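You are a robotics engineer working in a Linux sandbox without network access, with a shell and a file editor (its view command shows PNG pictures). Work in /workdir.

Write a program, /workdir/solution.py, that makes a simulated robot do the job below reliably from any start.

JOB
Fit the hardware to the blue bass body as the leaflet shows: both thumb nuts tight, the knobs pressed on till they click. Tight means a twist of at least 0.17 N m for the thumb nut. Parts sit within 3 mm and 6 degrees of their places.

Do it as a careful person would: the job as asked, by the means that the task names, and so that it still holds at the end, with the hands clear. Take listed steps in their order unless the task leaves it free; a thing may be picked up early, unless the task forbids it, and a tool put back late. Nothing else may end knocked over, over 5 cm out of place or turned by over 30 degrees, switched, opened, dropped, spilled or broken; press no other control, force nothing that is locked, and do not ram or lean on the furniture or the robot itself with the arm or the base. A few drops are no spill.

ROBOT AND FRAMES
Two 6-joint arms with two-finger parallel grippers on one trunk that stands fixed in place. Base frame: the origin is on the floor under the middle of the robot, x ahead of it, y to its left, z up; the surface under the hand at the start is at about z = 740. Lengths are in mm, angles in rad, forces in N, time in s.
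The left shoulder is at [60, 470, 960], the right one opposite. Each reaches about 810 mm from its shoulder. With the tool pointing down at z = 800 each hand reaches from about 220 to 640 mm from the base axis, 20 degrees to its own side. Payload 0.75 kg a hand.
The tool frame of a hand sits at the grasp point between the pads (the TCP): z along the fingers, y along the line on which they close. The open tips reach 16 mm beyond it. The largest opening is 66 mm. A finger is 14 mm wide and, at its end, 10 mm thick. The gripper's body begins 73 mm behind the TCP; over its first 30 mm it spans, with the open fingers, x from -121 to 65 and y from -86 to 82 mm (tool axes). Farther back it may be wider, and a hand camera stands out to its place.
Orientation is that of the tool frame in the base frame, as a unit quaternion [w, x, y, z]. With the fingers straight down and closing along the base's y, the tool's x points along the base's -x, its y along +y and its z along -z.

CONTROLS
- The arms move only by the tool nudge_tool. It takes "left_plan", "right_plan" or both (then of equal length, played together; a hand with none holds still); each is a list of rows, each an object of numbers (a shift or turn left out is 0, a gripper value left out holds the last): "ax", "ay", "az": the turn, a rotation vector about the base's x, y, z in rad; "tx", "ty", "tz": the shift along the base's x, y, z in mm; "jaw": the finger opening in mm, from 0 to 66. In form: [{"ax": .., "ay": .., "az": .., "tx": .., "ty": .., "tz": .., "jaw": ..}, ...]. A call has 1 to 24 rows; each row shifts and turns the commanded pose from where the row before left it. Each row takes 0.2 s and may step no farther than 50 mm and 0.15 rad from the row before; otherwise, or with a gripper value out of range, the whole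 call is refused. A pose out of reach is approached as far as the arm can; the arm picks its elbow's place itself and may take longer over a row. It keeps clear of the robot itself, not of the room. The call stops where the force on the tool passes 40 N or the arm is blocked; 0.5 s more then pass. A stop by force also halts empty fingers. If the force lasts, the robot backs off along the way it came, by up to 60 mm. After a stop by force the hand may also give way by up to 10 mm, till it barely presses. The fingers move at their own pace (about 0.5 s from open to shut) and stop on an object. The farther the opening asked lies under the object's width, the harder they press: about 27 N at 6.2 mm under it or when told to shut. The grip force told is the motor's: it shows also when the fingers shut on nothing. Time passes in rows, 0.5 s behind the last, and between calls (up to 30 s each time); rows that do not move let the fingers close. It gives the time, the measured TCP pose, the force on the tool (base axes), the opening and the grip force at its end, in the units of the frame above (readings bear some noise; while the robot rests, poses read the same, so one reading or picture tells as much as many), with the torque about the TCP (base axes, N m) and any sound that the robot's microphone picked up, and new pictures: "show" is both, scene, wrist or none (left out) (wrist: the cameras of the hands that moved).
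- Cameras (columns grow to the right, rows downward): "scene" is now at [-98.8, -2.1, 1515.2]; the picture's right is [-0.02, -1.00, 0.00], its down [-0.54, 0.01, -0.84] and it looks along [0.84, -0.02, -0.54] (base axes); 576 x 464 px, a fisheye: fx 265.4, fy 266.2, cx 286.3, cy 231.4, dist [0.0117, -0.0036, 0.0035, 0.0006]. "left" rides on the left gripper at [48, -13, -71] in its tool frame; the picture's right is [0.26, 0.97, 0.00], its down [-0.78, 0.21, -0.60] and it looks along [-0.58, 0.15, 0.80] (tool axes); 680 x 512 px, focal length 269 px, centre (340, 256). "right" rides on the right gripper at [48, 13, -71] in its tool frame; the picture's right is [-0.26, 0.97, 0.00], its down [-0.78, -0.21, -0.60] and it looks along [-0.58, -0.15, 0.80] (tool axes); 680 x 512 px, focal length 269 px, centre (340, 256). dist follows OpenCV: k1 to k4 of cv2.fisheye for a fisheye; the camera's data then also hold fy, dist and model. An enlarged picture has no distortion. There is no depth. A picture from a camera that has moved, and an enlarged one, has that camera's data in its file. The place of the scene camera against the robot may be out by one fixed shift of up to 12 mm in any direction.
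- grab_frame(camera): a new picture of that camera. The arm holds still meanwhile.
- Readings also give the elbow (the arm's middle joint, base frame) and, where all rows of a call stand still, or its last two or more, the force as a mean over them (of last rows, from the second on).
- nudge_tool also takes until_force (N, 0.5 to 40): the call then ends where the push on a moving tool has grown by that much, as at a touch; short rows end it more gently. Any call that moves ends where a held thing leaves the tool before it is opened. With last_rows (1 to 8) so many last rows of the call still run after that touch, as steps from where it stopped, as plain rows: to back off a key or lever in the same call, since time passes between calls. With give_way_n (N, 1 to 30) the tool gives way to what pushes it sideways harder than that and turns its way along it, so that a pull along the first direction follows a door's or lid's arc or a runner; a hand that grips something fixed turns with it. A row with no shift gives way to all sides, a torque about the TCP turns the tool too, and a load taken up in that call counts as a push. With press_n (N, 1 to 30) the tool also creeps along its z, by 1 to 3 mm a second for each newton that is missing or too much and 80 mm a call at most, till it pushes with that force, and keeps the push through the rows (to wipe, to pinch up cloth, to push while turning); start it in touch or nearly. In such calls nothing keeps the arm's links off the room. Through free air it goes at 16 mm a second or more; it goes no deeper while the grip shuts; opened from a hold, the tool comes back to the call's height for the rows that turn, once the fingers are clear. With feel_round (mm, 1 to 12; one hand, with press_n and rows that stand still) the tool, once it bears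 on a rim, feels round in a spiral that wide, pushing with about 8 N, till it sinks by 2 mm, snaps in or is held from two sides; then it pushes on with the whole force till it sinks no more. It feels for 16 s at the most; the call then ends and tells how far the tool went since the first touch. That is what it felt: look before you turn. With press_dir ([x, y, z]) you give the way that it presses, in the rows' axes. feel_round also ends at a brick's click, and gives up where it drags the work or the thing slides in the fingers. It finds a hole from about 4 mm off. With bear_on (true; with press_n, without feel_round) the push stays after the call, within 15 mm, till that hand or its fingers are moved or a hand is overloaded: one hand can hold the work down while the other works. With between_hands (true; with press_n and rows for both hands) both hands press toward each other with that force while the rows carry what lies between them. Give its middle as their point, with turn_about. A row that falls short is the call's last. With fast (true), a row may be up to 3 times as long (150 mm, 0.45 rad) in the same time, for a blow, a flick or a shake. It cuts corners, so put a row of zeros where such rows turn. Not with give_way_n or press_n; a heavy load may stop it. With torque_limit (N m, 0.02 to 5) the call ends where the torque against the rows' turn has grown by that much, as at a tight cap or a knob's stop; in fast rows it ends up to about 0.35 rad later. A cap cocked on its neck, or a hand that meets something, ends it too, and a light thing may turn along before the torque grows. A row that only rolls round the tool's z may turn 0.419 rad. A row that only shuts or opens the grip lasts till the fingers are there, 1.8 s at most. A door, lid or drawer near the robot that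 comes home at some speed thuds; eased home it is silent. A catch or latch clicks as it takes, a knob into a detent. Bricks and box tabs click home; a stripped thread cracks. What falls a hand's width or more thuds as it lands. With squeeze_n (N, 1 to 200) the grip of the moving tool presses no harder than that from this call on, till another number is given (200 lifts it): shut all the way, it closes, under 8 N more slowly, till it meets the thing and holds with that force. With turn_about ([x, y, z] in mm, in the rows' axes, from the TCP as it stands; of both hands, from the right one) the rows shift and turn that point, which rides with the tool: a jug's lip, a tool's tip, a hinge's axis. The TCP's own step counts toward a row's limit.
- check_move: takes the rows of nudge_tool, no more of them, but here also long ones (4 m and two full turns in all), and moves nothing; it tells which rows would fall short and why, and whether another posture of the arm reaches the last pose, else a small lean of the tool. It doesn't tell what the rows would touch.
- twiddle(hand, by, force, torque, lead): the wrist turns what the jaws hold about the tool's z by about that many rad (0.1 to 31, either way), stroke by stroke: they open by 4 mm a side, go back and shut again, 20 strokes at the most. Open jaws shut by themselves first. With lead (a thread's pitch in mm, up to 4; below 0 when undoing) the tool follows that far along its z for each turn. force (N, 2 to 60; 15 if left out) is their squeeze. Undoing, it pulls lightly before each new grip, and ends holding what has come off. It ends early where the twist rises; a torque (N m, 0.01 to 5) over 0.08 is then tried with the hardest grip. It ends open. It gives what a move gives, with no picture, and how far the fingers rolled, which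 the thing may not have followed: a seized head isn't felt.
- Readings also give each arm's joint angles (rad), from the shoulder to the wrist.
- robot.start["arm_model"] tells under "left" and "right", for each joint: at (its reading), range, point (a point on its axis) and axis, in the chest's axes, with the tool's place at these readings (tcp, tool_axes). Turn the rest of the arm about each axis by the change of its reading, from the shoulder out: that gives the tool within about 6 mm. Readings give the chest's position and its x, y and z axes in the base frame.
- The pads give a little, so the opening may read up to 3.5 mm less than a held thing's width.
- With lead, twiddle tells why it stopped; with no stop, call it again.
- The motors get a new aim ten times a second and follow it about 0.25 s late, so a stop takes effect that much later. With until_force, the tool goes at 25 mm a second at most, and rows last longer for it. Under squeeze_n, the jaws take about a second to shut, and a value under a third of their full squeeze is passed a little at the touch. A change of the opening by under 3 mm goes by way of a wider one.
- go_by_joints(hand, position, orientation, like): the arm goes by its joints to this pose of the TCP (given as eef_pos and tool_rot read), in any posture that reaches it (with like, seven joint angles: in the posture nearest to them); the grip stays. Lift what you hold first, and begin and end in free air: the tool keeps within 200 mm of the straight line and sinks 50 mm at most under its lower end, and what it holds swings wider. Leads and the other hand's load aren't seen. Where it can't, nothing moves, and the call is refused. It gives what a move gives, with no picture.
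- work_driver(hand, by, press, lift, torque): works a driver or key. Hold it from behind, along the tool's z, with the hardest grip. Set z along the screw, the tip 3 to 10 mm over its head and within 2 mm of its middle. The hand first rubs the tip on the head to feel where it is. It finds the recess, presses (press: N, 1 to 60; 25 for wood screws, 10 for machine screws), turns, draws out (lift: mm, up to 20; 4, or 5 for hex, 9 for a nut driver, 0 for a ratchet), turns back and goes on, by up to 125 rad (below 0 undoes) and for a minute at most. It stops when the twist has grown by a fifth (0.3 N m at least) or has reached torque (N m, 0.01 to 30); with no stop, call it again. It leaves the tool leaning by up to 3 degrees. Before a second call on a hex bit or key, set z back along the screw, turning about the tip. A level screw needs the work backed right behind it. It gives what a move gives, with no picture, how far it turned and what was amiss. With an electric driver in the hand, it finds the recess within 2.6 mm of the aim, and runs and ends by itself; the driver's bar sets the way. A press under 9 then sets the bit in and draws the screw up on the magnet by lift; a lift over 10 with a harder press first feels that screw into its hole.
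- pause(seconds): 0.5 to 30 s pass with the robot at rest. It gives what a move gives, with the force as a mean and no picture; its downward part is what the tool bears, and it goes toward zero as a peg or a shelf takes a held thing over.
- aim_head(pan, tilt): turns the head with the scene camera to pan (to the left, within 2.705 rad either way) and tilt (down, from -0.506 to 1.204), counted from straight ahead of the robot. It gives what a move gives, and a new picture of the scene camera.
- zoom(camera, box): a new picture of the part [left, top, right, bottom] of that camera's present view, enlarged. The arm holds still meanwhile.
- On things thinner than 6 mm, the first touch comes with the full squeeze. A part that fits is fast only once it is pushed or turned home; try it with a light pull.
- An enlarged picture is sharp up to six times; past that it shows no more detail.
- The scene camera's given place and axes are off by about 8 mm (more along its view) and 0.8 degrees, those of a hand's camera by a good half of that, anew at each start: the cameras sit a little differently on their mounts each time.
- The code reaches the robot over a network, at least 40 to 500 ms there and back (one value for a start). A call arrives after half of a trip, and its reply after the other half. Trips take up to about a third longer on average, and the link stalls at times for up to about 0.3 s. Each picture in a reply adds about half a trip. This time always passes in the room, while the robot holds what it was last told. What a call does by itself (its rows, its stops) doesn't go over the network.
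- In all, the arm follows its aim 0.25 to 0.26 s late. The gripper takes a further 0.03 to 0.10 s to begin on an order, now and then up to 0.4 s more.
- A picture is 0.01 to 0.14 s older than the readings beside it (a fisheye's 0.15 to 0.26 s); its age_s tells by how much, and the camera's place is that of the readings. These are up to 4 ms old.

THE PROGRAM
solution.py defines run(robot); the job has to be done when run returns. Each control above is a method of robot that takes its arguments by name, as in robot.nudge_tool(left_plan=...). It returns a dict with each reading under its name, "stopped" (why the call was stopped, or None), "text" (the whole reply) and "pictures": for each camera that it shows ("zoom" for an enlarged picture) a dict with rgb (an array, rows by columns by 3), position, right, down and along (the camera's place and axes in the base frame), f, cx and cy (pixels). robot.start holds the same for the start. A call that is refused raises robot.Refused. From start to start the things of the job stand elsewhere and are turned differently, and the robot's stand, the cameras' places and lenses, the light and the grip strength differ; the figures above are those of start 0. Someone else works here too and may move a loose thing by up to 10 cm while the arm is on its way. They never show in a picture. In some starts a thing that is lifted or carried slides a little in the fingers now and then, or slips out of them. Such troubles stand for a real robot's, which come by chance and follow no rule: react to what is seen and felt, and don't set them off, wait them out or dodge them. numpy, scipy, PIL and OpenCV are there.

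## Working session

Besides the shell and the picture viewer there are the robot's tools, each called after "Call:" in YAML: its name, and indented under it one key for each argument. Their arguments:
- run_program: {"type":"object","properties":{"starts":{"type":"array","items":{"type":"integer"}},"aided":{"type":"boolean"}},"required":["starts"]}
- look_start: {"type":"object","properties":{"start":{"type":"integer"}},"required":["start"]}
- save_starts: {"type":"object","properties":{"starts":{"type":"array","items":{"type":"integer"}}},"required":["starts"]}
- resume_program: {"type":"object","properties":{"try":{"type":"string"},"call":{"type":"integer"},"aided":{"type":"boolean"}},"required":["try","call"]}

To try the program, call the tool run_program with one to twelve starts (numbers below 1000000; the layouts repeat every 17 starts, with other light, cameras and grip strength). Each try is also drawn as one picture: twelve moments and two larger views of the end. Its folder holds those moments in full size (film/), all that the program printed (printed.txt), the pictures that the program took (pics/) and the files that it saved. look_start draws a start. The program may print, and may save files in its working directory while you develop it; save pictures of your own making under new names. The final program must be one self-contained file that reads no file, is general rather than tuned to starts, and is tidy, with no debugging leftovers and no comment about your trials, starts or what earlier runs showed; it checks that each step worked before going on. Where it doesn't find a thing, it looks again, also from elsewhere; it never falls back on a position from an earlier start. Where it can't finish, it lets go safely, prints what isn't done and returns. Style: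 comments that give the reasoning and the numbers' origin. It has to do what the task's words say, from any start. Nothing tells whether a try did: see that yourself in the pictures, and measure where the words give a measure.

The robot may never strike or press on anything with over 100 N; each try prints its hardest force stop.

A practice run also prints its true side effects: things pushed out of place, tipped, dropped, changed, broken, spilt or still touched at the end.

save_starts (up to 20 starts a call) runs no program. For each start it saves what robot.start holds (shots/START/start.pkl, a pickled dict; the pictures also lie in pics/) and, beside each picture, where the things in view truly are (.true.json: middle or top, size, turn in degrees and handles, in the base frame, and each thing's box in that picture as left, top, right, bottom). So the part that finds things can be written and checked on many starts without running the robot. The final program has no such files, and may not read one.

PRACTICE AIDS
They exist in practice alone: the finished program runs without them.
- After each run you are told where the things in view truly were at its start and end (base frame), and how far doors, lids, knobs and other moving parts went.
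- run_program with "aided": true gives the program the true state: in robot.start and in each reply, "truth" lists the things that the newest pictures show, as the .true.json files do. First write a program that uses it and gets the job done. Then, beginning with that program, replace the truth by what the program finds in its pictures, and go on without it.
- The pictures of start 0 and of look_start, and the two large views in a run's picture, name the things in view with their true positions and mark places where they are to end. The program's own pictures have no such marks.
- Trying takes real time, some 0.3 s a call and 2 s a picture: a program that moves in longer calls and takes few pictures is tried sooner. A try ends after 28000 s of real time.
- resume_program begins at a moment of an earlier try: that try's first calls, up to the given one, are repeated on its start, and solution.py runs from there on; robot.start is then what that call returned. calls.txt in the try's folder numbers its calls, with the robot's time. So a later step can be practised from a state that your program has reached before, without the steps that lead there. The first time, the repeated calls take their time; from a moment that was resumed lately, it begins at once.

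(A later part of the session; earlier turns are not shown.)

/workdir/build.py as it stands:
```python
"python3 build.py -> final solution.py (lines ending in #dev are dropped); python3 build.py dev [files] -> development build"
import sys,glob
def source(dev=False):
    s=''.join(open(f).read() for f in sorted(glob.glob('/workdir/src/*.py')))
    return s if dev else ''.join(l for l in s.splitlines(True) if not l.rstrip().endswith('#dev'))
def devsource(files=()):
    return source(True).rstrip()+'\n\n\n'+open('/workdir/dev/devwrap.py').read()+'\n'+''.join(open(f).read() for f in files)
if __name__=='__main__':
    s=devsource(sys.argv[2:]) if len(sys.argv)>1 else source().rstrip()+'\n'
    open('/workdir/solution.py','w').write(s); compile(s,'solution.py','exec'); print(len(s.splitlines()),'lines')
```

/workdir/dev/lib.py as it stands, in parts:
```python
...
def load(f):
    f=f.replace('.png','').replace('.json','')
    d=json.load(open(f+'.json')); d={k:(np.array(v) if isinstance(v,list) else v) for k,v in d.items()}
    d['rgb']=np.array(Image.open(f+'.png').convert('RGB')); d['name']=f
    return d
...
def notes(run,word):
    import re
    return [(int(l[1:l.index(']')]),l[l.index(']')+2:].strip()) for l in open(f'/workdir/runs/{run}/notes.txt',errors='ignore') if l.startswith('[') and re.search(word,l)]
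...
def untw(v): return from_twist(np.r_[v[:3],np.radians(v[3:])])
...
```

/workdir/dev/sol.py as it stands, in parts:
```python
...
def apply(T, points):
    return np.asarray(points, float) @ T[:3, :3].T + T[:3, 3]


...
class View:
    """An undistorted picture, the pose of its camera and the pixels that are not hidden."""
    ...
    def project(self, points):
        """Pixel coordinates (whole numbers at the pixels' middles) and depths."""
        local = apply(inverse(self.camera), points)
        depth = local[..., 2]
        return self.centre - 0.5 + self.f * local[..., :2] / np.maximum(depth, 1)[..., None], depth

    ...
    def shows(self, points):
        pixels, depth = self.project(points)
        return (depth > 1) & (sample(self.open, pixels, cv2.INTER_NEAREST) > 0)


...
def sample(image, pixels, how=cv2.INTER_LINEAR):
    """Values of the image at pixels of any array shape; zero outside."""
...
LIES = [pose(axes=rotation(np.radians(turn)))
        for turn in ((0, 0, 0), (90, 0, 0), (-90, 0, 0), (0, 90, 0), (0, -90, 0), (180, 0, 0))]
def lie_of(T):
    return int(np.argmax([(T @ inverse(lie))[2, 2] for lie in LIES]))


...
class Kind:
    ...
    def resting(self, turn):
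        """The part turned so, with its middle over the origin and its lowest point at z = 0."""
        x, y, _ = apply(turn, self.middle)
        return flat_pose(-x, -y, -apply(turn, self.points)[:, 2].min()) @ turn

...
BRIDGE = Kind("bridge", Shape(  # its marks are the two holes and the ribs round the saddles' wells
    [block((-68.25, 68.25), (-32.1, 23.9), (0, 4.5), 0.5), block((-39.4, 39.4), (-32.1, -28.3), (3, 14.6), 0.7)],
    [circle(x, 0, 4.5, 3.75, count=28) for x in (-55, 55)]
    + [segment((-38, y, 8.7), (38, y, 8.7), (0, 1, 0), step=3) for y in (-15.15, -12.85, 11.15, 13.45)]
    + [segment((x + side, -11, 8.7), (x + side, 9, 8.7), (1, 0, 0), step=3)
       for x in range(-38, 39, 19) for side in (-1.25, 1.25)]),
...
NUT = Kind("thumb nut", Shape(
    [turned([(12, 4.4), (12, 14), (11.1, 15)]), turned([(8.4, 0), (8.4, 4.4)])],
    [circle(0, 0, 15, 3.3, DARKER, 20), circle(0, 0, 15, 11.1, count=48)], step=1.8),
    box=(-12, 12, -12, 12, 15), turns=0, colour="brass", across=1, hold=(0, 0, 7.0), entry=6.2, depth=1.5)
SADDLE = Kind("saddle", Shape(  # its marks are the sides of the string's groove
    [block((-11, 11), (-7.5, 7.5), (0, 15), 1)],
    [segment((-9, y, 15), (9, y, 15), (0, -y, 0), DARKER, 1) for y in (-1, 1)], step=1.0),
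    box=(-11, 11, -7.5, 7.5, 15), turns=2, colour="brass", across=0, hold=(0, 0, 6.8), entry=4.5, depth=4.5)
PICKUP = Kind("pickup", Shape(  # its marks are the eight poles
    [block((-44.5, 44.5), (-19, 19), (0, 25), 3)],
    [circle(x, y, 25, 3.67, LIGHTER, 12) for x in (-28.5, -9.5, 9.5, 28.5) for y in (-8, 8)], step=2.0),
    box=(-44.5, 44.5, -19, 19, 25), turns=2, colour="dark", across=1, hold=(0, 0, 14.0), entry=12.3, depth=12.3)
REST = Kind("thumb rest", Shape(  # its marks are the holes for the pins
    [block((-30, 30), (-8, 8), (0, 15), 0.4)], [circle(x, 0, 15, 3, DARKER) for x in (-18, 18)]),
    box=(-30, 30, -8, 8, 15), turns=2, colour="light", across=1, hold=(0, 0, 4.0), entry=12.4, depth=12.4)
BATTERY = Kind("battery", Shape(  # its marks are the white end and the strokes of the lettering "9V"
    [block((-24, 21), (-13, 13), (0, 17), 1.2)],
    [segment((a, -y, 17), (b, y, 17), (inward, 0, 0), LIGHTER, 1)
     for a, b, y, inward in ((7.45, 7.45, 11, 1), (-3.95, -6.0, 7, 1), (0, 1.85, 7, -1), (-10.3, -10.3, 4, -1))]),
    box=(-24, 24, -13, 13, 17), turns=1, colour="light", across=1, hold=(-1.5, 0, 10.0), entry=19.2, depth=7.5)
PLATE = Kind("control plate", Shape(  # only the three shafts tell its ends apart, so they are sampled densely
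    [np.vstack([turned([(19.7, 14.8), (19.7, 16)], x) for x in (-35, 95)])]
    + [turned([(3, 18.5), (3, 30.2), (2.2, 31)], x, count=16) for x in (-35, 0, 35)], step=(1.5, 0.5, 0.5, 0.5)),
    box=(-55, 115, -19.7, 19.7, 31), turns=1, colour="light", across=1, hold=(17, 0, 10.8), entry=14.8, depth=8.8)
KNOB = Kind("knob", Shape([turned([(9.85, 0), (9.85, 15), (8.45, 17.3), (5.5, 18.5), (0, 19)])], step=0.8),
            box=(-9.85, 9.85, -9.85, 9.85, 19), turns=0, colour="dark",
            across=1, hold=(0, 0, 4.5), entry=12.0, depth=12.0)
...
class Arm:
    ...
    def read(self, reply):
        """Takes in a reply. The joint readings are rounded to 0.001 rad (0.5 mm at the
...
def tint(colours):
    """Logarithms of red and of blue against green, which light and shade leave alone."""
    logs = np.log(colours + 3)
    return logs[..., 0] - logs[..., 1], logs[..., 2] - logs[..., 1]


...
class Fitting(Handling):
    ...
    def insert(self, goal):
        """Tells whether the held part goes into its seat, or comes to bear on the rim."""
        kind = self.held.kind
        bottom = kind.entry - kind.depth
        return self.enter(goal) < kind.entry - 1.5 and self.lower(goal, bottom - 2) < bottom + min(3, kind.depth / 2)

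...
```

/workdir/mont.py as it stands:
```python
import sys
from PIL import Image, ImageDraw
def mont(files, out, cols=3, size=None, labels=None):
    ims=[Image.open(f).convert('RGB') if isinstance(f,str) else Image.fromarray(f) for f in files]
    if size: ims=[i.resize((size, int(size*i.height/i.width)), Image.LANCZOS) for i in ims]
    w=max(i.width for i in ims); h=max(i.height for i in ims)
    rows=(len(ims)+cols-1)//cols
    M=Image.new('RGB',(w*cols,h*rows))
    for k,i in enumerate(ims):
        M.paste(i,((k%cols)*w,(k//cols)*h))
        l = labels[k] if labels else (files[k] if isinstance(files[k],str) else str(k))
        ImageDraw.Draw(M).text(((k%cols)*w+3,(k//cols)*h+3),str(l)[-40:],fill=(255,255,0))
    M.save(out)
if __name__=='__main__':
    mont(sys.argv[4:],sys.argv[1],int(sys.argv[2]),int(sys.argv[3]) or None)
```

```bash
cd /workdir && for r in 122 112 125; do echo == $r; grep -a -B7 "TROUBLE.*\(missed\|way\|slid\)" runs/037_start$r/notes.txt | grep -a "TROUBLE\|located\|direct\|relay\|shove\|width\|grip at\|hover\|slip" | cut -c1-170; done; sed -n 60,150p src/30_things.py
```

```text
== 122
[474] direct saddle [485.3  188.4  740.75   0.     0.   -65.26] 1.33 None
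[474] relay left 1.33 0.0 [340.     0.   782.75   0.    -0.   180.  ] tilt 0.0 lands 0.0 0
[476] hover saddle [0.71] 82 [ 0.47  0.3   0.05 -0.39  0.04  0.34]
[480] grip at [ 0.47 -0.22  0.81 -0.29 -0.04  0.19]
[481] width 0.0 25.8
[481] TROUBLE saddle the fingers missed it
[516] located saddle 138 79 lie 5 [ 460.14 -397.35  769.89   -2.13  179.93    3.22] [(38, 2), (38, 1), (29, 1)]
[523] located saddle 120 120 lie 2 [ 449.52 -390.75  766.12    6.41  143.97  -96.85] [(-2, 1), (-4, 5), (-6, 5)]
[528] direct saddle [539.21 170.3  769.35 143.84 105.62   2.91] 1.33 None
[528] relay left 12.83 6.66 [ 340.      0.    782.75    0.      0.   -140.  ] tilt -35.0 lands 95.0 4
[530] hover saddle [0.67] 51 [ 1.06  0.89 -0.06 -1.04 -0.23 -0.23]
[532] grip at [ 0.36 -0.13  0.76 -0.3  -0.31  0.01]
[533] width 0.0 25.8
[533] TROUBLE saddle the fingers missed it
[542] located saddle 156 81 lie 5 [ 567.52  199.97  757.87 -106.86  131.65  -20.85] [(70, 1), (70, 2), (66, 1)]
[548] located saddle 143 95 lie 5 [569.07 199.54 757.57 137.42 110.39   3.56] [(43, 1), (41, 1), (41, 5)]
[557] direct saddle [ 567.6   199.41  759.68 -106.19  131.68  -20.73] 1.33 None
[557] relay left 17.67 9.01 [340.     0.   782.75   0.     0.   140.  ] tilt -10.0 lands 120.0 2
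[559] hover saddle [0.75] 55 [-0.36 -0.06  0.52 -3.59  1.46  0.6 ]
[564] TROUBLE saddle something is in the hand's way
[571] direct saddle [ 567.6   199.41  759.68 -106.19  131.68  -20.73] 1.33 None
[571] relay left 22.25 13.79 [340.     0.   782.75   0.     0.   100.  ] tilt -10.0 lands 120.0 1
[574] hover saddle [0.78] 59 [ 4.5  -4.12  0.08 -8.98  2.16 -0.44]
[579] TROUBLE saddle something is in the hand's way
[587] direct saddle [ 567.6   199.41  759.68 -106.19  131.68  -20.73] 1.33 None
[587] relay left 25.0 16.89 [340.     0.   782.75   0.     0.   120.  ] tilt 10.0 lands 180.0 5
[589] hover saddle [0.72] 58 [ 10.33  -7.29  -1.49 -13.95  -0.91   0.24]
[596] grip at [0.09 0.28 0.92 0.12 0.09 0.31]
[597] width 0.0 25.6
[597] TROUBLE saddle the fingers missed it
[684] grip at [-0.84 -0.63 -2.09 -0.07  0.09 -0.04]
[685] width 20.8 32.8
[691] slip [-0.43 -0.01  3.54] [ 0.05  0.91 -0.02]
[691] TROUBLE saddle the saddle has slid in the fingers
== 112
[304] direct thumb nut [ 278.72 -589.21  740.97    0.      0.     90.  ] 0.0 None
[304] relay right 6.95 3.05 [ 280.   -100.    740.97    0.      0.      0.  ] tilt -20.0 lands 0.0 0
[306] hover thumb nut [0.84] 93 [ 2.24 -6.14 -0.4   0.21  0.01 -0.  ]
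[310] grip at [-0.59 -0.34  0.37  0.45 -0.    0.32]
[311] width 0.0 22.6
[311] TROUBLE thumb nut the fingers missed it
== 125
[830] TROUBLE battery stopped in row 1 (right hand): the held thing left the tool; the commanded pose is now the measured one
[839] located battery 432 21 lie 0 [ 669.98 -454.55  739.75    0.24    0.09 -142.82] [(239, 5), (235, 5), (235, 5)]
[843] direct battery [ 668.94 -455.51  739.71   -0.      0.   -142.74] 2.67 4.95
[845] hover battery [0.85] 127 [-0.76 -0.22  0.54 -0.1   0.15 -0.03]
[855] grip at [ 0.47 -0.03 -1.27 -0.42 -0.48 -0.12]
[856] width 0.0 16.2
[856] TROUBLE battery the fingers missed it
    (-160, -25), (-152, -65), (-128, -103), (-90, -127), (-50, -137)]) @ np.eye(2, 3)
PEGS = [(-55, -76), (55, -76), (-82, 27), (-82, 63)]  # studs and pins, up to 12.4 high


def pocket_edges(pocket):
    x, y, a, b, _ = pocket
    return rectangle(x, y, 0, a, b, WARMER, 2.5)


def pocket_corners(pocket, margin=0.0):
    x, y, a, b, _ = pocket
    return (x, y, 0) + np.array([(-1, -1, 0), (1, -1, 0), (1, 1, 0), (-1, 1, 0)]) * (a / 2 + margin, b / 2 + margin, 0)


# The ways a part can lie: upright, on either side, on either end, on its top.
LIES = [pose(axes=rotation(np.radians(turn)))
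        for turn in ((0, 0, 0), (90, 0, 0), (-90, 0, 0), (0, 90, 0), (0, -90, 0), (180, 0, 0))]


def lie_of(T):
    return int(np.argmax([(T @ inverse(lie))[2, 2] for lie in LIES]))


def lean_of(T):
    """By how many degrees a part is off the nearest way to lie flat."""
    return tilt_of(T @ inverse(LIES[lie_of(T)]))


class Kind:
    """A sort of part. Its frame has the origin in its underside and x along its length.

    box: from x, to x, from y, to y, height. turns: how many turns about z leave it as it
    looks (0 for a round part). colour: brass, dark or light. The fingers close along the
    axis `across` round the point `hold`, whose z is the height of their tips. It meets
    the rim or the pins of its seat `entry` above it, and the hand takes it `depth` further."""

    def __init__(self, name, shape, box, turns, colour, across, hold, entry, depth):
        self.name, self.shape, self.turns, self.colour = name, shape, turns, colour
        self.low, self.high = np.array([box[0], box[2], 0.0]), np.array([box[1], box[3], box[4]], float)
        self.middle, self.size = (self.low + self.high) / 2, self.high - self.low
        self.points = lattice(*zip(self.low, self.high))
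        self.across, self.hold, self.width = across, np.array(hold, float), self.size[across]
        self.entry, self.depth = entry, depth

    def resting(self, turn):
        """The part turned so, with its middle over the origin and its lowest point at z = 0."""
        x, y, _ = apply(turn, self.middle)
        return flat_pose(-x, -y, -apply(turn, self.points)[:, 2].min()) @ turn

    def doubt(self, T, across, upright, tilt, turn):
        """Covariance of a part's pose T, from its standard deviations in the level and the vertical."""
        up = T[2, :3] ** 2
        return spread(across + (upright - across) * up, (tilt + (turn - tilt) * up) * (1, 1, 1 if self.turns else 0.01))


BRIDGE = Kind("bridge", Shape(  # its marks are the two holes and the ribs round the saddles' wells
    [block((-68.25, 68.25), (-32.1, 23.9), (0, 4.5), 0.5), block((-39.4, 39.4), (-32.1, -28.3), (3, 14.6), 0.7)],
    [circle(x, 0, 4.5, 3.75, count=28) for x in (-55, 55)]
    + [segment((-38, y, 8.7), (38, y, 8.7), (0, 1, 0), step=3) for y in (-15.15, -12.85, 11.15, 13.45)]
    + [segment((x + side, -11, 8.7), (x + side, 9, 8.7), (1, 0, 0), step=3)
       for x in range(-38, 39, 19) for side in (-1.25, 1.25)]),
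    box=(-68.25, 68.25, -32.1, 23.9, 14.6), turns=1, colour="light",
    across=1, hold=(0, -4.1, 1.4), entry=10.7, depth=10.7)
NUT = Kind("thumb nut", Shape(
    [turned([(12, 4.4), (12, 14), (11.1, 15)]), turned([(8.4, 0), (8.4, 4.4)])],
    [circle(0, 0, 15, 3.3, DARKER, 20), circle(0, 0, 15, 11.1, count=48)], step=1.8),
    box=(-12, 12, -12, 12, 15), turns=0, colour="brass", across=1, hold=(0, 0, 7.0), entry=6.2, depth=1.5)
SADDLE = Kind("saddle", Shape(  # its marks are the sides of the string's groove
    [block((-11, 11), (-7.5, 7.5), (0, 15), 1)],
    [segment((-9, y, 15), (9, y, 15), (0, -y, 0), DARKER, 1) for y in (-1, 1)], step=1.0),
    box=(-11, 11, -7.5, 7.5, 15), turns=2, colour="brass", across=0, hold=(0, 0, 6.8), entry=4.5, depth=4.5)
PICKUP = Kind("pickup", Shape(  # its marks are the eight poles
    [block((-44.5, 44.5), (-19, 19), (0, 25), 3)],
    [circle(x, y, 25, 3.67, LIGHTER, 12) for x in (-28.5, -9.5, 9.5, 28.5) for y in (-8, 8)], step=2.0),
    box=(-44.5, 44.5, -19, 19, 25), turns=2, colour="dark", across=1, hold=(0, 0, 14.0), entry=12.3, depth=12.3)
REST = Kind("thumb rest", Shape(  # its marks are the holes for the pins
    [block((-30, 30), (-8, 8), (0, 15), 0.4)], [circle(x, 0, 15, 3, DARKER) for x in (-18, 18)]),
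    box=(-30, 30, -8, 8, 15), turns=2, colour="light", across=1, hold=(0, 0, 4.0), entry=12.4, depth=12.4)
BATTERY = Kind("battery", Shape(  # its marks are the white end and the strokes of the lettering "9V"
    [block((-24, 21), (-13, 13), (0, 17), 1.2)],
    [segment((a, -y, 17), (b, y, 17), (inward, 0, 0), LIGHTER, 1)
     for a, b, y, inward in ((7.45, 7.45, 11, 1), (-3.95, -6.0, 7, 1), (0, 1.85, 7, -1), (-10.3, -10.3, 4, -1))]),
    box=(-24, 24, -13, 13, 17), turns=1, colour="light", across=1, hold=(-1.5, 0, 10.0), entry=19.2, depth=7.5)
PLATE = Kind("control plate", Shape(  # only the three shafts tell its ends apart, so they are sampled densely
    [np.vstack([turned([(19.7, 14.8), (19.7, 16)], x) for x in (-35, 95)])]
    + [turned([(3, 18.5), (3, 30.2), (2.2, 31)], x, count=16) for x in (-35, 0, 35)], step=(1.5, 0.5, 0.5, 0.5)),
    box=(-55, 115, -19.7, 19.7, 31), turns=1, colour="light", across=1, hold=(17, 0, 10.8), entry=14.8, depth=8.8)
KNOB = Kind("knob", Shape([turned([(9.85, 0), (9.85, 15), (8.45, 17.3), (5.5, 18.5), (0, 19)])], step=0.8),
            box=(-9.85, 9.85, -9.85, 9.85, 19), turns=0, colour="dark",
            across=1, hold=(0, 0, 4.5), entry=12.0, depth=12.0)
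```

```bash
cd /workdir && cat > dev/t133.py <<'EOF'
import sys,re; sys.path.insert(0,'/workdir/dev')
from lib import *
K={k.name:k for k in (BRIDGE,NUT,SADDLE,PICKUP,REST,BATTERY,PLATE,KNOB)}
rows=[]
for f in sorted(glob.glob('runs/0[23]*/notes.txt')):
    if int(f[5:8])<26: continue
    txt=open(f,errors='ignore').read()
    lv=[float(x) for x in re.findall(r'direct bridge \[ *\S+ +\S+ +(\S+)',txt)]
    if not lv: continue
    for m in re.finditer(r'located ([a-z ]+) (\d+) (\d+) lie (\d) \[([^\]]*)\]',txt):
        k=K[m[1]]; a,b=int(m[2]),int(m[3]); T=untw(np.array(m[5].split(),float)); T[:3,3]=np.array(m[5].split(),float)[:3]; s=a/(a+b+10)
        low=apply(T,k.points)[:,2].min()-lv[0]; flat=apply(k.resting(LIES[lie_of(T)]),k.middle)[2]
        mid=apply(T,k.middle)[2]-flat-lv[0]
        if s>0.58 and mid<8: rows.append((round(mid,1),round(low,1),k.name,m[4],round(s,2),f[5:17]))
rows.sort(); print(len(rows)); [print(*r) for r in rows[:22]]
EOF
python3 dev/t133.py
```

```text
62
-3.6 -4.9 thumb nut 0 0.61 037_start124
-3.4 -4.8 thumb nut 0 0.62 037_start124
-3.4 -4.7 thumb nut 0 0.61 037_start124
-3.2 -5.4 thumb nut 0 0.62 037_start124
-3.1 -4.4 thumb nut 0 0.61 037_start124
-3.0 -3.9 saddle 5 0.84 029_start93/
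-2.5 -3.0 saddle 2 0.74 029_start93/
-1.9 -2.3 saddle 5 0.84 029_start93/
-1.9 -1.9 saddle 5 0.82 029_start93/
-1.7 -2.0 pickup 2 0.89 030_start102
-1.6 -1.6 saddle 5 0.81 029_start93/
-1.5 -1.7 pickup 2 0.95 030_start102
-1.3 -1.4 saddle 0 0.91 030_start97/
-1.2 -1.5 saddle 0 0.88 026_start80/
-1.0 -2.0 control plate 0 0.93 030_start103
-1.0 -1.5 pickup 0 0.97 030_start102
-0.9 -1.0 saddle 0 0.92 026_start83/
-0.8 -1.6 bridge 0 0.94 029_start90/
-0.8 -1.1 bridge 0 0.93 037_start124
-0.8 -1.0 thumb nut 0 0.85 037_start124
-0.8 -1.0 thumb nut 0 0.86 030_start98/
-0.7 -1.9 bridge 0 0.89 037_start121
```

```bash
cd /workdir && grep -a "^\[" runs/037_start122/notes.txt | awk '{n=substr($1,2)+0} n>=474 && n<=700' | grep -a "TROUBLE\|located\|direct\|relay\|changes\|width\|set down\|held" | cut -c1-170; ls runs/037_start122 | head -20; ls runs/037_start122/* | grep -a "^0\?\(47\|48\|49\|50\|51\|52\|53\|54\|55\|58\|60\|61\)[0-9]_" | tr '\n' ' '
```

```text
[474] direct saddle [485.3  188.4  740.75   0.     0.   -65.26] 1.33 None
[474] relay left 1.33 0.0 [340.     0.   782.75   0.    -0.   180.  ] tilt 0.0 lands 0.0 0
[481] width 0.0 25.8
[481] TROUBLE saddle the fingers missed it
[490] located saddle 177 65 lie 5 [ 542.31  171.83  766.34 -145.48 -105.85   -1.79] [(88, 2), (82, 5), (66, 1)]
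[497] located saddle 171 68 lie 5 [ 540.79  172.23  762.81 -141.47 -103.67    4.16] [(69, 2), (66, 2), (65, 1)]
[502] changes [(1.85, array([518.,   7., 790.])), (2.11, array([ 440., -361.,  790.]))]
[509] located saddle 60 174 lie 4 [555.03  18.94 751.2  -63.   -58.3  -78.03] [(-114, 4), (-116, 3), (-116, 3)]
[516] located saddle 138 79 lie 5 [ 460.14 -397.35  769.89   -2.13  179.93    3.22] [(38, 2), (38, 1), (29, 1)]
[523] located saddle 120 120 lie 2 [ 449.52 -390.75  766.12    6.41  143.97  -96.85] [(-2, 1), (-4, 5), (-6, 5)]
[528] direct saddle [539.21 170.3  769.35 143.84 105.62   2.91] 1.33 None
[528] relay left 12.83 6.66 [ 340.      0.    782.75    0.      0.   -140.  ] tilt -35.0 lands 95.0 4
[533] width 0.0 25.8
[533] TROUBLE saddle the fingers missed it
[542] located saddle 156 81 lie 5 [ 567.52  199.97  757.87 -106.86  131.65  -20.85] [(70, 1), (70, 2), (66, 1)]
[548] located saddle 143 95 lie 5 [569.07 199.54 757.57 137.42 110.39   3.56] [(43, 1), (41, 1), (41, 5)]
[553] changes []
[557] direct saddle [ 567.6   199.41  759.68 -106.19  131.68  -20.73] 1.33 None
[557] relay left 17.67 9.01 [340.     0.   782.75   0.     0.   140.  ] tilt -10.0 lands 120.0 2
[564] TROUBLE saddle something is in the hand's way
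[571] direct saddle [ 567.6   199.41  759.68 -106.19  131.68  -20.73] 1.33 None
[571] relay left 22.25 13.79 [340.     0.   782.75   0.     0.   100.  ] tilt -10.0 lands 120.0 1
[579] TROUBLE saddle something is in the hand's way
[587] direct saddle [ 567.6   199.41  759.68 -106.19  131.68  -20.73] 1.33 None
[587] relay left 25.0 16.89 [340.     0.   782.75   0.     0.   120.  ] tilt 10.0 lands 180.0 5
[597] width 0.0 25.6
[597] TROUBLE saddle the fingers missed it
[605] located saddle 132 92 lie 4 [571.16 191.59 746.75 118.83 -12.18 121.35] [(32, 3), (22, 1), (17, 3)]
[610] changes []
[647] located saddle 301 45 lie 0 [496.48 258.96 741.34  -1.36  -1.92 108.11] [(248, 0), (191, 5), (172, 2)]
[653] direct saddle [496.82 259.15 740.75  -0.    -0.   108.02] 1.33 None
[653] relay left 7.99 0.36 [260.    40.   740.75   0.     0.   -80.  ] tilt 20.0 lands 0.0 0
[658] width 20.8 33.7
[662] held saddle 1.0 83 [-0.05 -0.77  1.36 -0.74  0.12  0.12] 20.8
[662] held saddle 1.0 83 [-0.04 -0.76  1.39 -0.84  0.16  0.14] 20.8
[664] set down [-1.33 -1.27  0.02 -0.29 -0.32  0.13]
[672] direct saddle [261.33  41.27 740.75   0.     0.   -80.13] 1.33 6.5
[685] width 20.8 32.8
[691] held saddle 1.0 90 [-0.02  0.08 -1.04  0.91  0.06  0.01] 20.8
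[691] held saddle 1.0 90 [-0.09  0.03 -1.16  1.07  0.34 -0.15] 20.8
[691] TROUBLE saddle the saddle has slid in the fingers
[693] held saddle 1.0 89 [ 0.06  0.32  0.44 -0.22  0.13  0.07] 20.8
[693] held saddle 1.0 89 [ 0.03  0.34  0.47 -0.27  0.42 -0.1 ] 20.8
[695] set down [-0.44  0.91  1.22  0.03 -0.18 -0.02]
calls.txt
ckpt
film
film.png
fits
keep
log.pkl
notes.txt
pics
printed.txt
solution.py
0470_seat_saddle.jpg 0470_seat_saddle1.jpg 0476_hover_saddle.jpg 0490_locate0.jpg 0490_locate1.jpg 0490_locate2.jpg 0497_locate0.jpg 0497_locate1.jpg 0497_locate2.jpg 0502_diff107.jpg 0502_diff394.jpg 0509_locate0.jpg 0509_locate1.jpg 0509_locate2.jpg 0516_locate0.jpg 0516_locate1.jpg 0516_locate2.jpg 0523_locate0.jpg 0523_locate1.jpg 0523_locate2.jpg 0530_hover_saddle.jpg 0542_locate0.jpg 0542_locate1.jpg 0542_locate2.jpg 0548_locate0.jpg 0548_locate1.jpg 0548_locate2.jpg 0553_diff107.jpg 0553_diff395.jpg 0559_hover_saddle.jpg 0589_hover_saddle.jpg 0605_locate0.jpg 0605_locate1.jpg 0605_locate2.jpg 0610_diff108.jpg 0610_diff395.jpg 471_zoom.json 471_zoom.png 478_zoom.json 478_zoom.png 486_right.json 486_right.png 488_right.json 488_right.png 490_zoom.json 490_zoom.png 503_right.json 503_right.png 504_zoom.json 504_zoom.png 505_zoom.json 505_zoom.png 515_right.json 515_right.png 516_zoom.json 516_zoom.png 519_right.json 519_right.png 520_zoom.json 520_zoom.png 522_right.json 522_right.png 524_right.json 524_right.png 526_zoom.json 526_zoom.png 536_zoom.json 536_zoom.png 538_zoom.json 538_zoom.png 541_zoom.json 541_zoom.png 544_zoom.json 544_zoom.png 546_zoom.json 546_zoom.png 549_zoom.json 549_zoom.png 552_right.json 552_right.png 554_right.json 554_right.png 557_zoom.json 557_zoom.png 559_zoom.json 559_zoom.png 581_right.json 581_right.png 583_right.json 583_right.png 585_zoom.json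 585_zoom.png 600_zoom.json 600_zoom.png 602_zoom.json 602_zoom.png 604_zoom.json 604_zoom.png 608_right.json 608_right.png 610_right.json 610_right.png 612_right.json 612_right.png 614_right.json 614_right.png 616_zoom.json 616_zoom.png 
```

```bash
cd /workdir && F=runs/037_start122/fits; python3 mont.py pics/m.png 4 400 $F/0476_hover_saddle.jpg $F/0490_locate0.jpg $F/0490_locate1.jpg $F/0490_locate2.jpg $F/0530_hover_saddle.jpg $F/0542_locate0.jpg $F/0542_locate1.jpg $F/0559_hover_saddle.jpg $F/0589_hover_saddle.jpg $F/0605_locate0.jpg $F/0647_locate0.jpg $F/0516_locate0.jpg
```

```text
(no output)
```

View /workdir/pics/m.png

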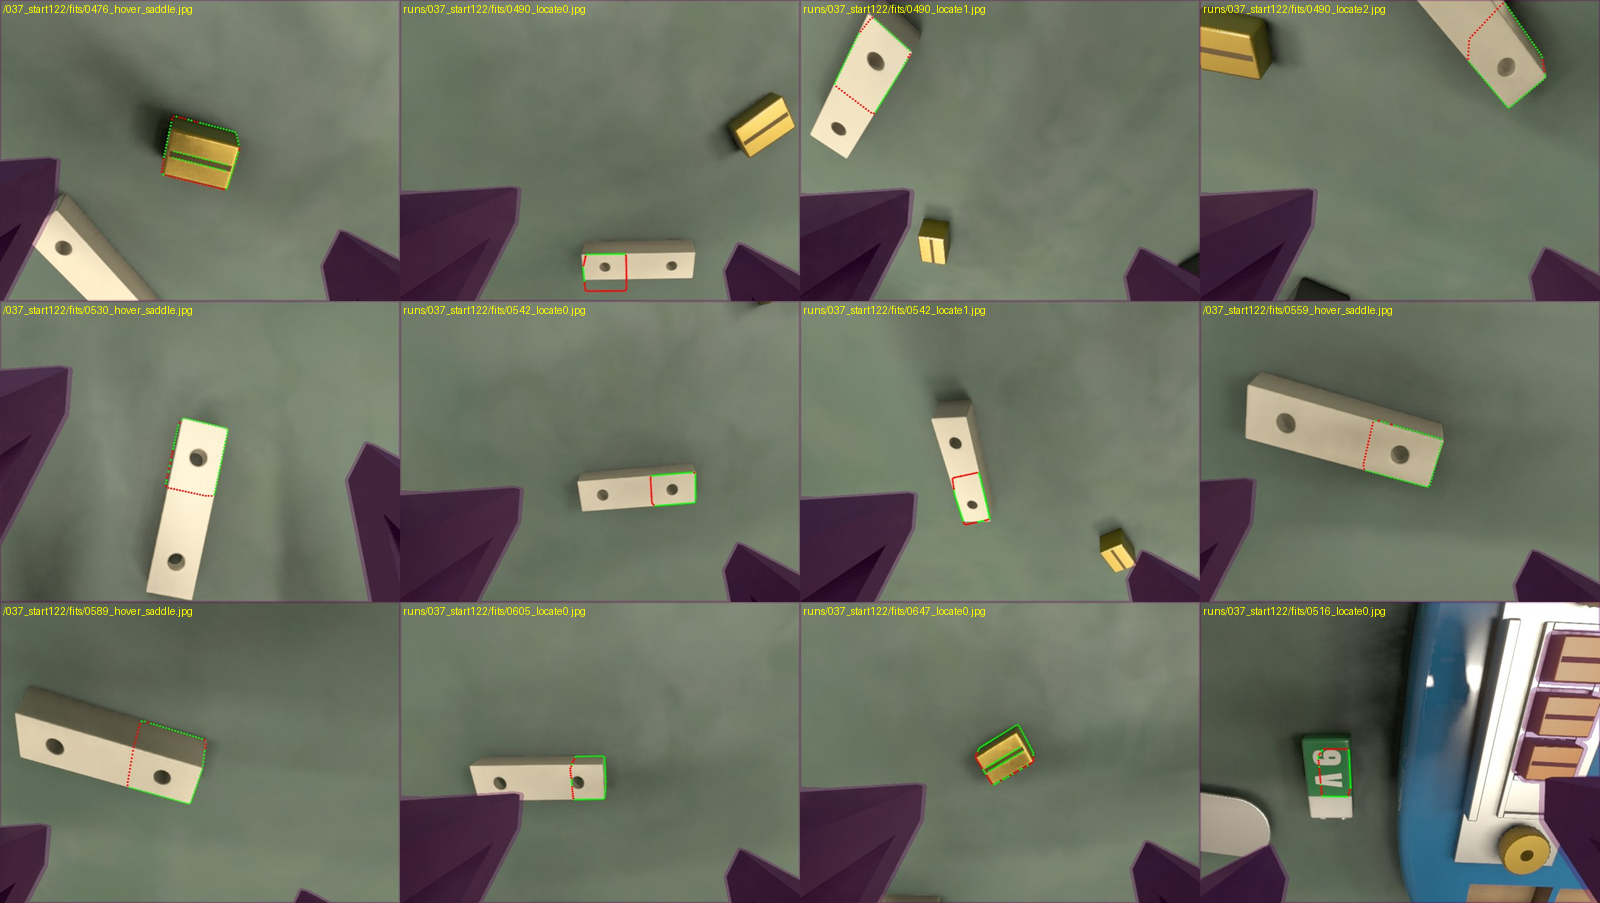

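```bash
cd /workdir && grep -n "def keep" -A12 dev/*.py | head -30; sed -n 1,75p src/20_edges.py; ls runs/0[23]*/keep 2>/dev/null | grep -c locate
```

```text
dev/devwrap.py:80:def keep(tag,kind,point,views,J):
dev/devwrap.py-81-    _os.makedirs('keep',exist_ok=True)
dev/devwrap.py-82-    vs=[dict(jpg=cv2.imencode('.jpg',v.rgb,[1,95])[1],f=v.f,centre=v.centre,camera=v.camera,open=np.packbits(v.open)) for v in views]
dev/devwrap.py-83-    _pickle.dump(dict(tag=tag,kind=kind.name,point=point,views=vs,ground=J.planner.obstacles.ground.astype(np.float16),body=J.body),open('keep/%04d.pkl'%ncall(),'wb'))
dev/devwrap.py-84-def st(J,goal,hold,r,tag):
dev/devwrap.py-85-    R=J.rig.right; T=R.tool(); tr=''
dev/devwrap.py-86-    if 'truth' in J.rig.robot.start:
dev/devwrap.py-87-        t=[x for x in J.rig.robot.grab_frame(camera='right').get('truth',[]) if 'nut' in x['name'] and np.linalg.norm(np.array(x['centre'][:2])-goal[:2,3])<20]
dev/devwrap.py-88-        tr=[(x['yaw'],x['centre'][2]) for x in t]
dev/devwrap.py-89-    note(tag,(apply(T,hold)-goal[:3,3]).round(1),'q6 %.3f'%R.q[5],'lead',(R.lead()*1000).round(),'tq',r['right_wrist_torque'][2],'F',r['right_ft_force'],R.width,R.grip,tr)
dev/devwrap.py-90-_run=main=run
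dev/devwrap.py-91-run=guarded(_run)

# ---------------------------------------------------------------------------
# Pictures, and fitting the edges of a known shape to them
# ---------------------------------------------------------------------------

# Signed edge detectors: weights on the steps of log red, green and blue from the
# outside of an outline to its inside. ANY takes a step of whatever colour.
ANY = (0.0, 0.0, 0.0)
DARKER = (-0.58, -0.58, -0.58)
LIGHTER = (0.58, 0.58, 0.58)
WARMER = (0.7, 0.0, -0.7)


def picture_pose(picture):
    axes = np.stack([picture["right"], picture["down"], picture["along"]], 1)
    u, _, vt = np.linalg.svd(axes)
    return pose(picture["position"], u @ vt)


class View:
    """An undistorted picture, the pose of its camera and the pixels that are not hidden."""

    def __init__(self, picture, camera):
        self.rgb = np.ascontiguousarray(picture["rgb"])
        self.f = float(picture["f"])
        self.centre = np.array([picture["cx"], picture["cy"]], float)
        self.camera = camera
        self.smooth = cv2.GaussianBlur(self.rgb.astype(np.float32), (0, 0), 0.7)
        self.open = np.zeros(self.rgb.shape[:2], np.uint8)
        self.open[2:-2, 2:-2] = 1

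    def project(self, points):
        """Pixel coordinates (whole numbers at the pixels' middles) and depths."""
        local = apply(inverse(self.camera), points)
        depth = local[..., 2]
        return self.centre - 0.5 + self.f * local[..., :2] / np.maximum(depth, 1)[..., None], depth

    def on_level(self, pixels, z):
        """Where the rays through these pixels meet the level z."""
        plane = (np.asarray(pixels, float) - self.centre + 0.5) / self.f
        rays = np.concatenate([plane, np.ones_like(plane[..., :1])], -1) @ self.camera[:3, :3].T
        eye = self.camera[:3, 3]
        return eye + rays * ((z - eye[2]) / np.minimum(rays[..., 2], -1e-3))[..., None]

    def cover(self, image, points, margin=0):
        """Clears in `image` what the convex hull of the points covers."""
        pixels, depth = self.project(points)
        if (depth > 1).sum() >= 3:
            hull = cv2.convexHull(np.clip(pixels[depth > 1], -2e4, 2e4).round().astype(np.int32))
            cv2.fillConvexPoly(image, hull, 0)
            if margin >= 1:
                cv2.polylines(image, [hull], True, 0, int(2 * margin))

    def hide(self, points, margin=0):
        self.cover(self.open, points, margin)

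    def shows(self, points):
        pixels, depth = self.project(points)
        return (depth > 1) & (sample(self.open, pixels, cv2.INTER_NEAREST) > 0)


def edge_map(view, tolerance):
    """For each pixel and each of eight directions, whether an edge crosses that direction within
    so many pixels: from -1 for none to 1 for a strong one, and 0 where the view is hidden."""
    down, right = np.gradient(np.log(view.smooth + 12), axis=(0, 1))
    steps = np.dstack([np.linalg.norm(right * np.cos(angle) + down * np.sin(angle), axis=2)
                       for angle in np.arange(8) * np.pi / 8])
    steps *= steps > 0.9 * steps.max(2, keepdims=True)
    size = 2 * round(tolerance) + 1
    steps = ndimage.maximum_filter(steps, (size, size, 1))
    return (steps - 0.05) / (steps + 0.05) * view.open[..., None]


def sample(image, pixels, how=cv2.INTER_LINEAR):
    """Values of the image at pixels of any array shape; zero outside."""
0
```

```bash
cd /workdir && cat > dev/t134.py <<'EOF'
# colour inside the located outlines
import sys,re; sys.path.insert(0,'/workdir/dev')
from lib import *
K={k.name:k for k in (BRIDGE,NUT,SADDLE,PICKUP,REST,BATTERY,PLATE,KNOB)}
rows=[]
for f in sorted(glob.glob('runs/0[23]*/notes.txt')):
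    d=os.path.dirname(f); txt=open(f,errors='ignore').read()
    for m in re.finditer(r'\[(\d+)\] located ([a-z ]+) (\d+) (\d+) lie (\d) \[([^\]]*)\]',txt):
        p=d+'/keep/%04d.pkl'%int(m[1])
        if not os.path.exists(p): continue
        k=K[m[2]]; a,b=int(m[3]),int(m[4]); v6=np.array(m[6].split(),float); T=untw(v6); T[:3,3]=v6[:3]; s=a/(a+b+10)
        if s<0.5: continue
        D=pickle.load(open(p,'rb')); out=[]; px=[]
        for v in D['views']:
            w=View(dict(rgb=cv2.imdecode(v['jpg'],1),f=v['f'],cx=v['centre'][0],cy=v['centre'][1]),v['camera']); w.open=np.unpackbits(v['open'])[:w.open.size].reshape(w.open.shape)
            pts=apply(T,k.middle+0.7*(k.points-k.middle)); ok=w.shows(pts)
            if ok.sum()>3:
                c=sample(w.smooth,w.project(pts[ok])[0]); r,bl=tint(c); out.append(np.median(r-bl)); px+=list(r-bl)
        rows.append((k.name,round(float(np.percentile(px,75)),2) if px else 9,np.round(out,2),m[5],round(s,2),f[5:17],m[1]))
rows.sort(key=lambda r:r[:2]); print(len(rows))
for r in rows:
    if K[r[0]].colour=='brass': print(*r)
print({n:(min(r[1] for r in rows if r[0]==n and r[4]>.7),max(r[1] for r in rows if r[0]==n and r[4]>.7)) for n in K if any(r[0]==n and r[4]>.7 for r in rows)})
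EOF
python3 dev/t134.py | cut -c1-400 | awk 'NR<=200' > /tmp/a.txt; wc -l /tmp/a.txt; grep ^saddle /tmp/a.txt | head -42; echo; grep ^thumb /tmp/a.txt | head -30; tail -1 /tmp/a.txt
```

```text
153 /tmp/a.txt
saddle 0.17 [-0.07  0.04 -0.04] 5 0.61 037_start122 516
saddle 0.33 [0.32 0.32 0.33] 5 0.69 037_start122 497
saddle 0.33 [0.33 0.29 0.32] 5 0.58 037_start122 548
saddle 0.34 [0.33 0.31 0.33] 5 0.63 037_start122 542
saddle 0.36 [0.34 0.29 0.33] 4 0.56 037_start122 605
saddle 0.37 [0.35 0.34 0.38] 5 0.63 025_start73/ 578
saddle 0.38 [0.35 0.39 0.29] 5 0.63 025_start73/ 502
saddle 0.38 [0.35 0.34 0.38] 5 0.65 025_start73/ 640
saddle 0.38 [0.36 0.38 0.34] 5 0.64 025_start73/ 734
saddle 0.38 [0.34 0.39 0.29] 2 0.66 025_start73/ 741
saddle 0.38 [0.36 0.39 0.27] 1 0.6 025_start73/ 783
saddle 0.38 [0.36 0.34 0.38] 5 0.66 025_start73/ 790
saddle 0.38 [0.36 0.38 0.33] 1 0.61 025_start73/ 833
saddle 0.38 [0.32 0.31 0.38] 5 0.7 037_start122 490
saddle 0.39 [0.35 0.29 0.39] 5 0.64 025_start73/ 691
saddle 0.39 [0.34 0.39 0.29] 5 0.65 025_start73/ 841
saddle 0.4 [0.34 0.29 0.39] 5 0.67 025_start73/ 585
saddle 0.4 [0.35 0.3  0.4 ] 1 0.65 025_start73/ 647
saddle 0.42 [0.34 0.4 ] 2 0.63 025_start73/ 495
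saddle 0.42 [0.42 0.37 0.38] 2 0.53 025_start73/ 776
saddle 0.42 [0.35 0.35 0.41] 1 0.63 025_start73/ 826
saddle 0.43 [0.34 0.4 ] 2 0.64 025_start73/ 632
saddle 0.43 [0.37 0.43] 2 0.65 025_start73/ 683
saddle 0.43 [0.34 0.41] 5 0.64 025_start73/ 727
saddle 0.44 [0.33 0.36 0.44] 5 0.64 025_start73/ 570
saddle 0.87 [0.75 0.84 0.86] 3 0.53 029_start93/ 535
saddle 0.94 [0.93 0.86 0.79] 1 0.52 026_start84/ 470
saddle 0.94 [0.81 0.88 0.89] 5 0.52 026_start84/ 477
saddle 0.94 [0.81 0.93 0.89] 2 0.6 026_start84/ 483
saddle 1.15 [0.64 0.89 1.03] 0 0.92 037_start125 556
saddle 1.18 [0.77 0.27 0.74] 3 0.91 025_start78/ 551
saddle 1.2 [-0.07  0.37  1.19] 2 0.78 037_start125 499
saddle 1.23 [0.46 0.93 1.22] 5 0.89 037_start125 528
saddle 1.25 [1.03 0.96 0.83] 0 0.91 029_start95/ 544
saddle 1.26 [0.67 0.26 1.26] 0 0.86 030_start98/ 579
saddle 1.3 [0.87 0.35 1.3 ] 0 0.94 025_start78/ 423
saddle 1.32 [0.46 0.76 1.26] 5 0.95 029_start95/ 481
saddle 1.33 [0.69 1.36 1.28] 5 0.93 025_start78/ 507
saddle 1.33 [0.49 1.04 1.1 ] 5 0.94 029_start95/ 508
saddle 1.35 [0.98 1.43 1.08] 0 0.95 029_start89/ 538
saddle 1.38 [1.31 1.34 1.29] 0 0.86 025_start78/ 660
saddle 1.4 [1.34 1.46 0.68] 0 0.88 026_start80/ 356

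thumb nut 0.05 [-0.    0.05] 1 0.5 025_start77/ 633
thumb nut 0.16 [0.16 0.13] 1 0.65 025_start77/ 526
thumb nut 0.16 [ 0.13  0.15 -1.05] 2 0.55 037_start124 170
thumb nut 0.2 [0.13 0.19 0.19] 2 0.55 037_start124 184
thumb nut 0.25 [-0.01  0.2   0.25] 1 0.56 037_start124 177
thumb nut 0.27 [0.11 0.22 0.27] 2 0.59 025_start77/ 640
thumb nut 0.28 [0.1  0.24 0.26] 1 0.57 025_start77/ 533
thumb nut 0.28 [0.13 0.22 0.27] 2 0.61 025_start77/ 561
thumb nut 0.4 [0.33 0.35 0.41] 1 0.54 037_start124 604
thumb nut 0.43 [0.36 0.35 0.43] 1 0.54 037_start124 486
thumb nut 0.75 [0.73 0.22] 2 0.57 025_start77/ 754
thumb nut 0.92 [0.32 0.88 0.39] 1 0.55 037_start124 619
thumb nut 1.04 [1.16 0.94 0.95] 2 0.54 025_start77/ 599
thumb nut 1.42 [0.57 1.36 1.39] 0 0.84 026_start82/ 319
thumb nut 1.44 [1.28 1.31 1.44] 0 0.9 025_start78/ 808
thumb nut 1.48 [ 1.29 -0.36  1.42] 0 0.82 029_start95/ 161
thumb nut 1.51 [1.3  1.32 1.5 ] 5 0.83 025_start78/ 727
thumb nut 1.52 [1.42 1.41 1.52] 0 0.85 024_start65/ 272
thumb nut 1.52 [0.95 1.57 0.28] 1 0.51 037_start124 360
thumb nut 1.53 [1.45 1.34 1.51] 0 0.87 029_start88/ 152
thumb nut 1.54 [1.5  1.55 1.34] 0 0.83 029_start95/ 270
thumb nut 1.56 [1.37 1.57 1.46] 0 0.83 029_start95/ 290
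thumb nut 1.58 [1.52 1.39 1.39] 0 0.92 037_start124 831
thumb nut 1.6 [1.54 1.36 1.35] 1 0.72 024_start71/ 290
thumb nut 1.6 [1.38 1.55 1.55] 0 0.85 037_start124 961
thumb nut 1.62 [1.51 1.5  1.35] 2 0.76 024_start71/ 305
thumb nut 1.62 [1.35 1.44 1.6 ] 5 0.72 037_start124 249
thumb nut 1.62 [1.37 1.37 1.61] 0 0.61 037_start124 285
thumb nut 1.63 [1.44 1.48 1.57] 2 0.71 024_start71/ 348
thumb nut 1.63 [1.5  1.43 1.54] 1 0.84 025_start78/ 781
{'bridge': (0.11, 0.36), 'thumb nut': (1.42, 9), 'saddle': (1.15, 1.84), 'pickup': (0.1, 0.36), 'thumb rest': (0.27, 0.46), 'battery': (-0.05, 0.23), 'control plate': (0.08, 0.32), 'knob': (0.09, 0.35)}
```

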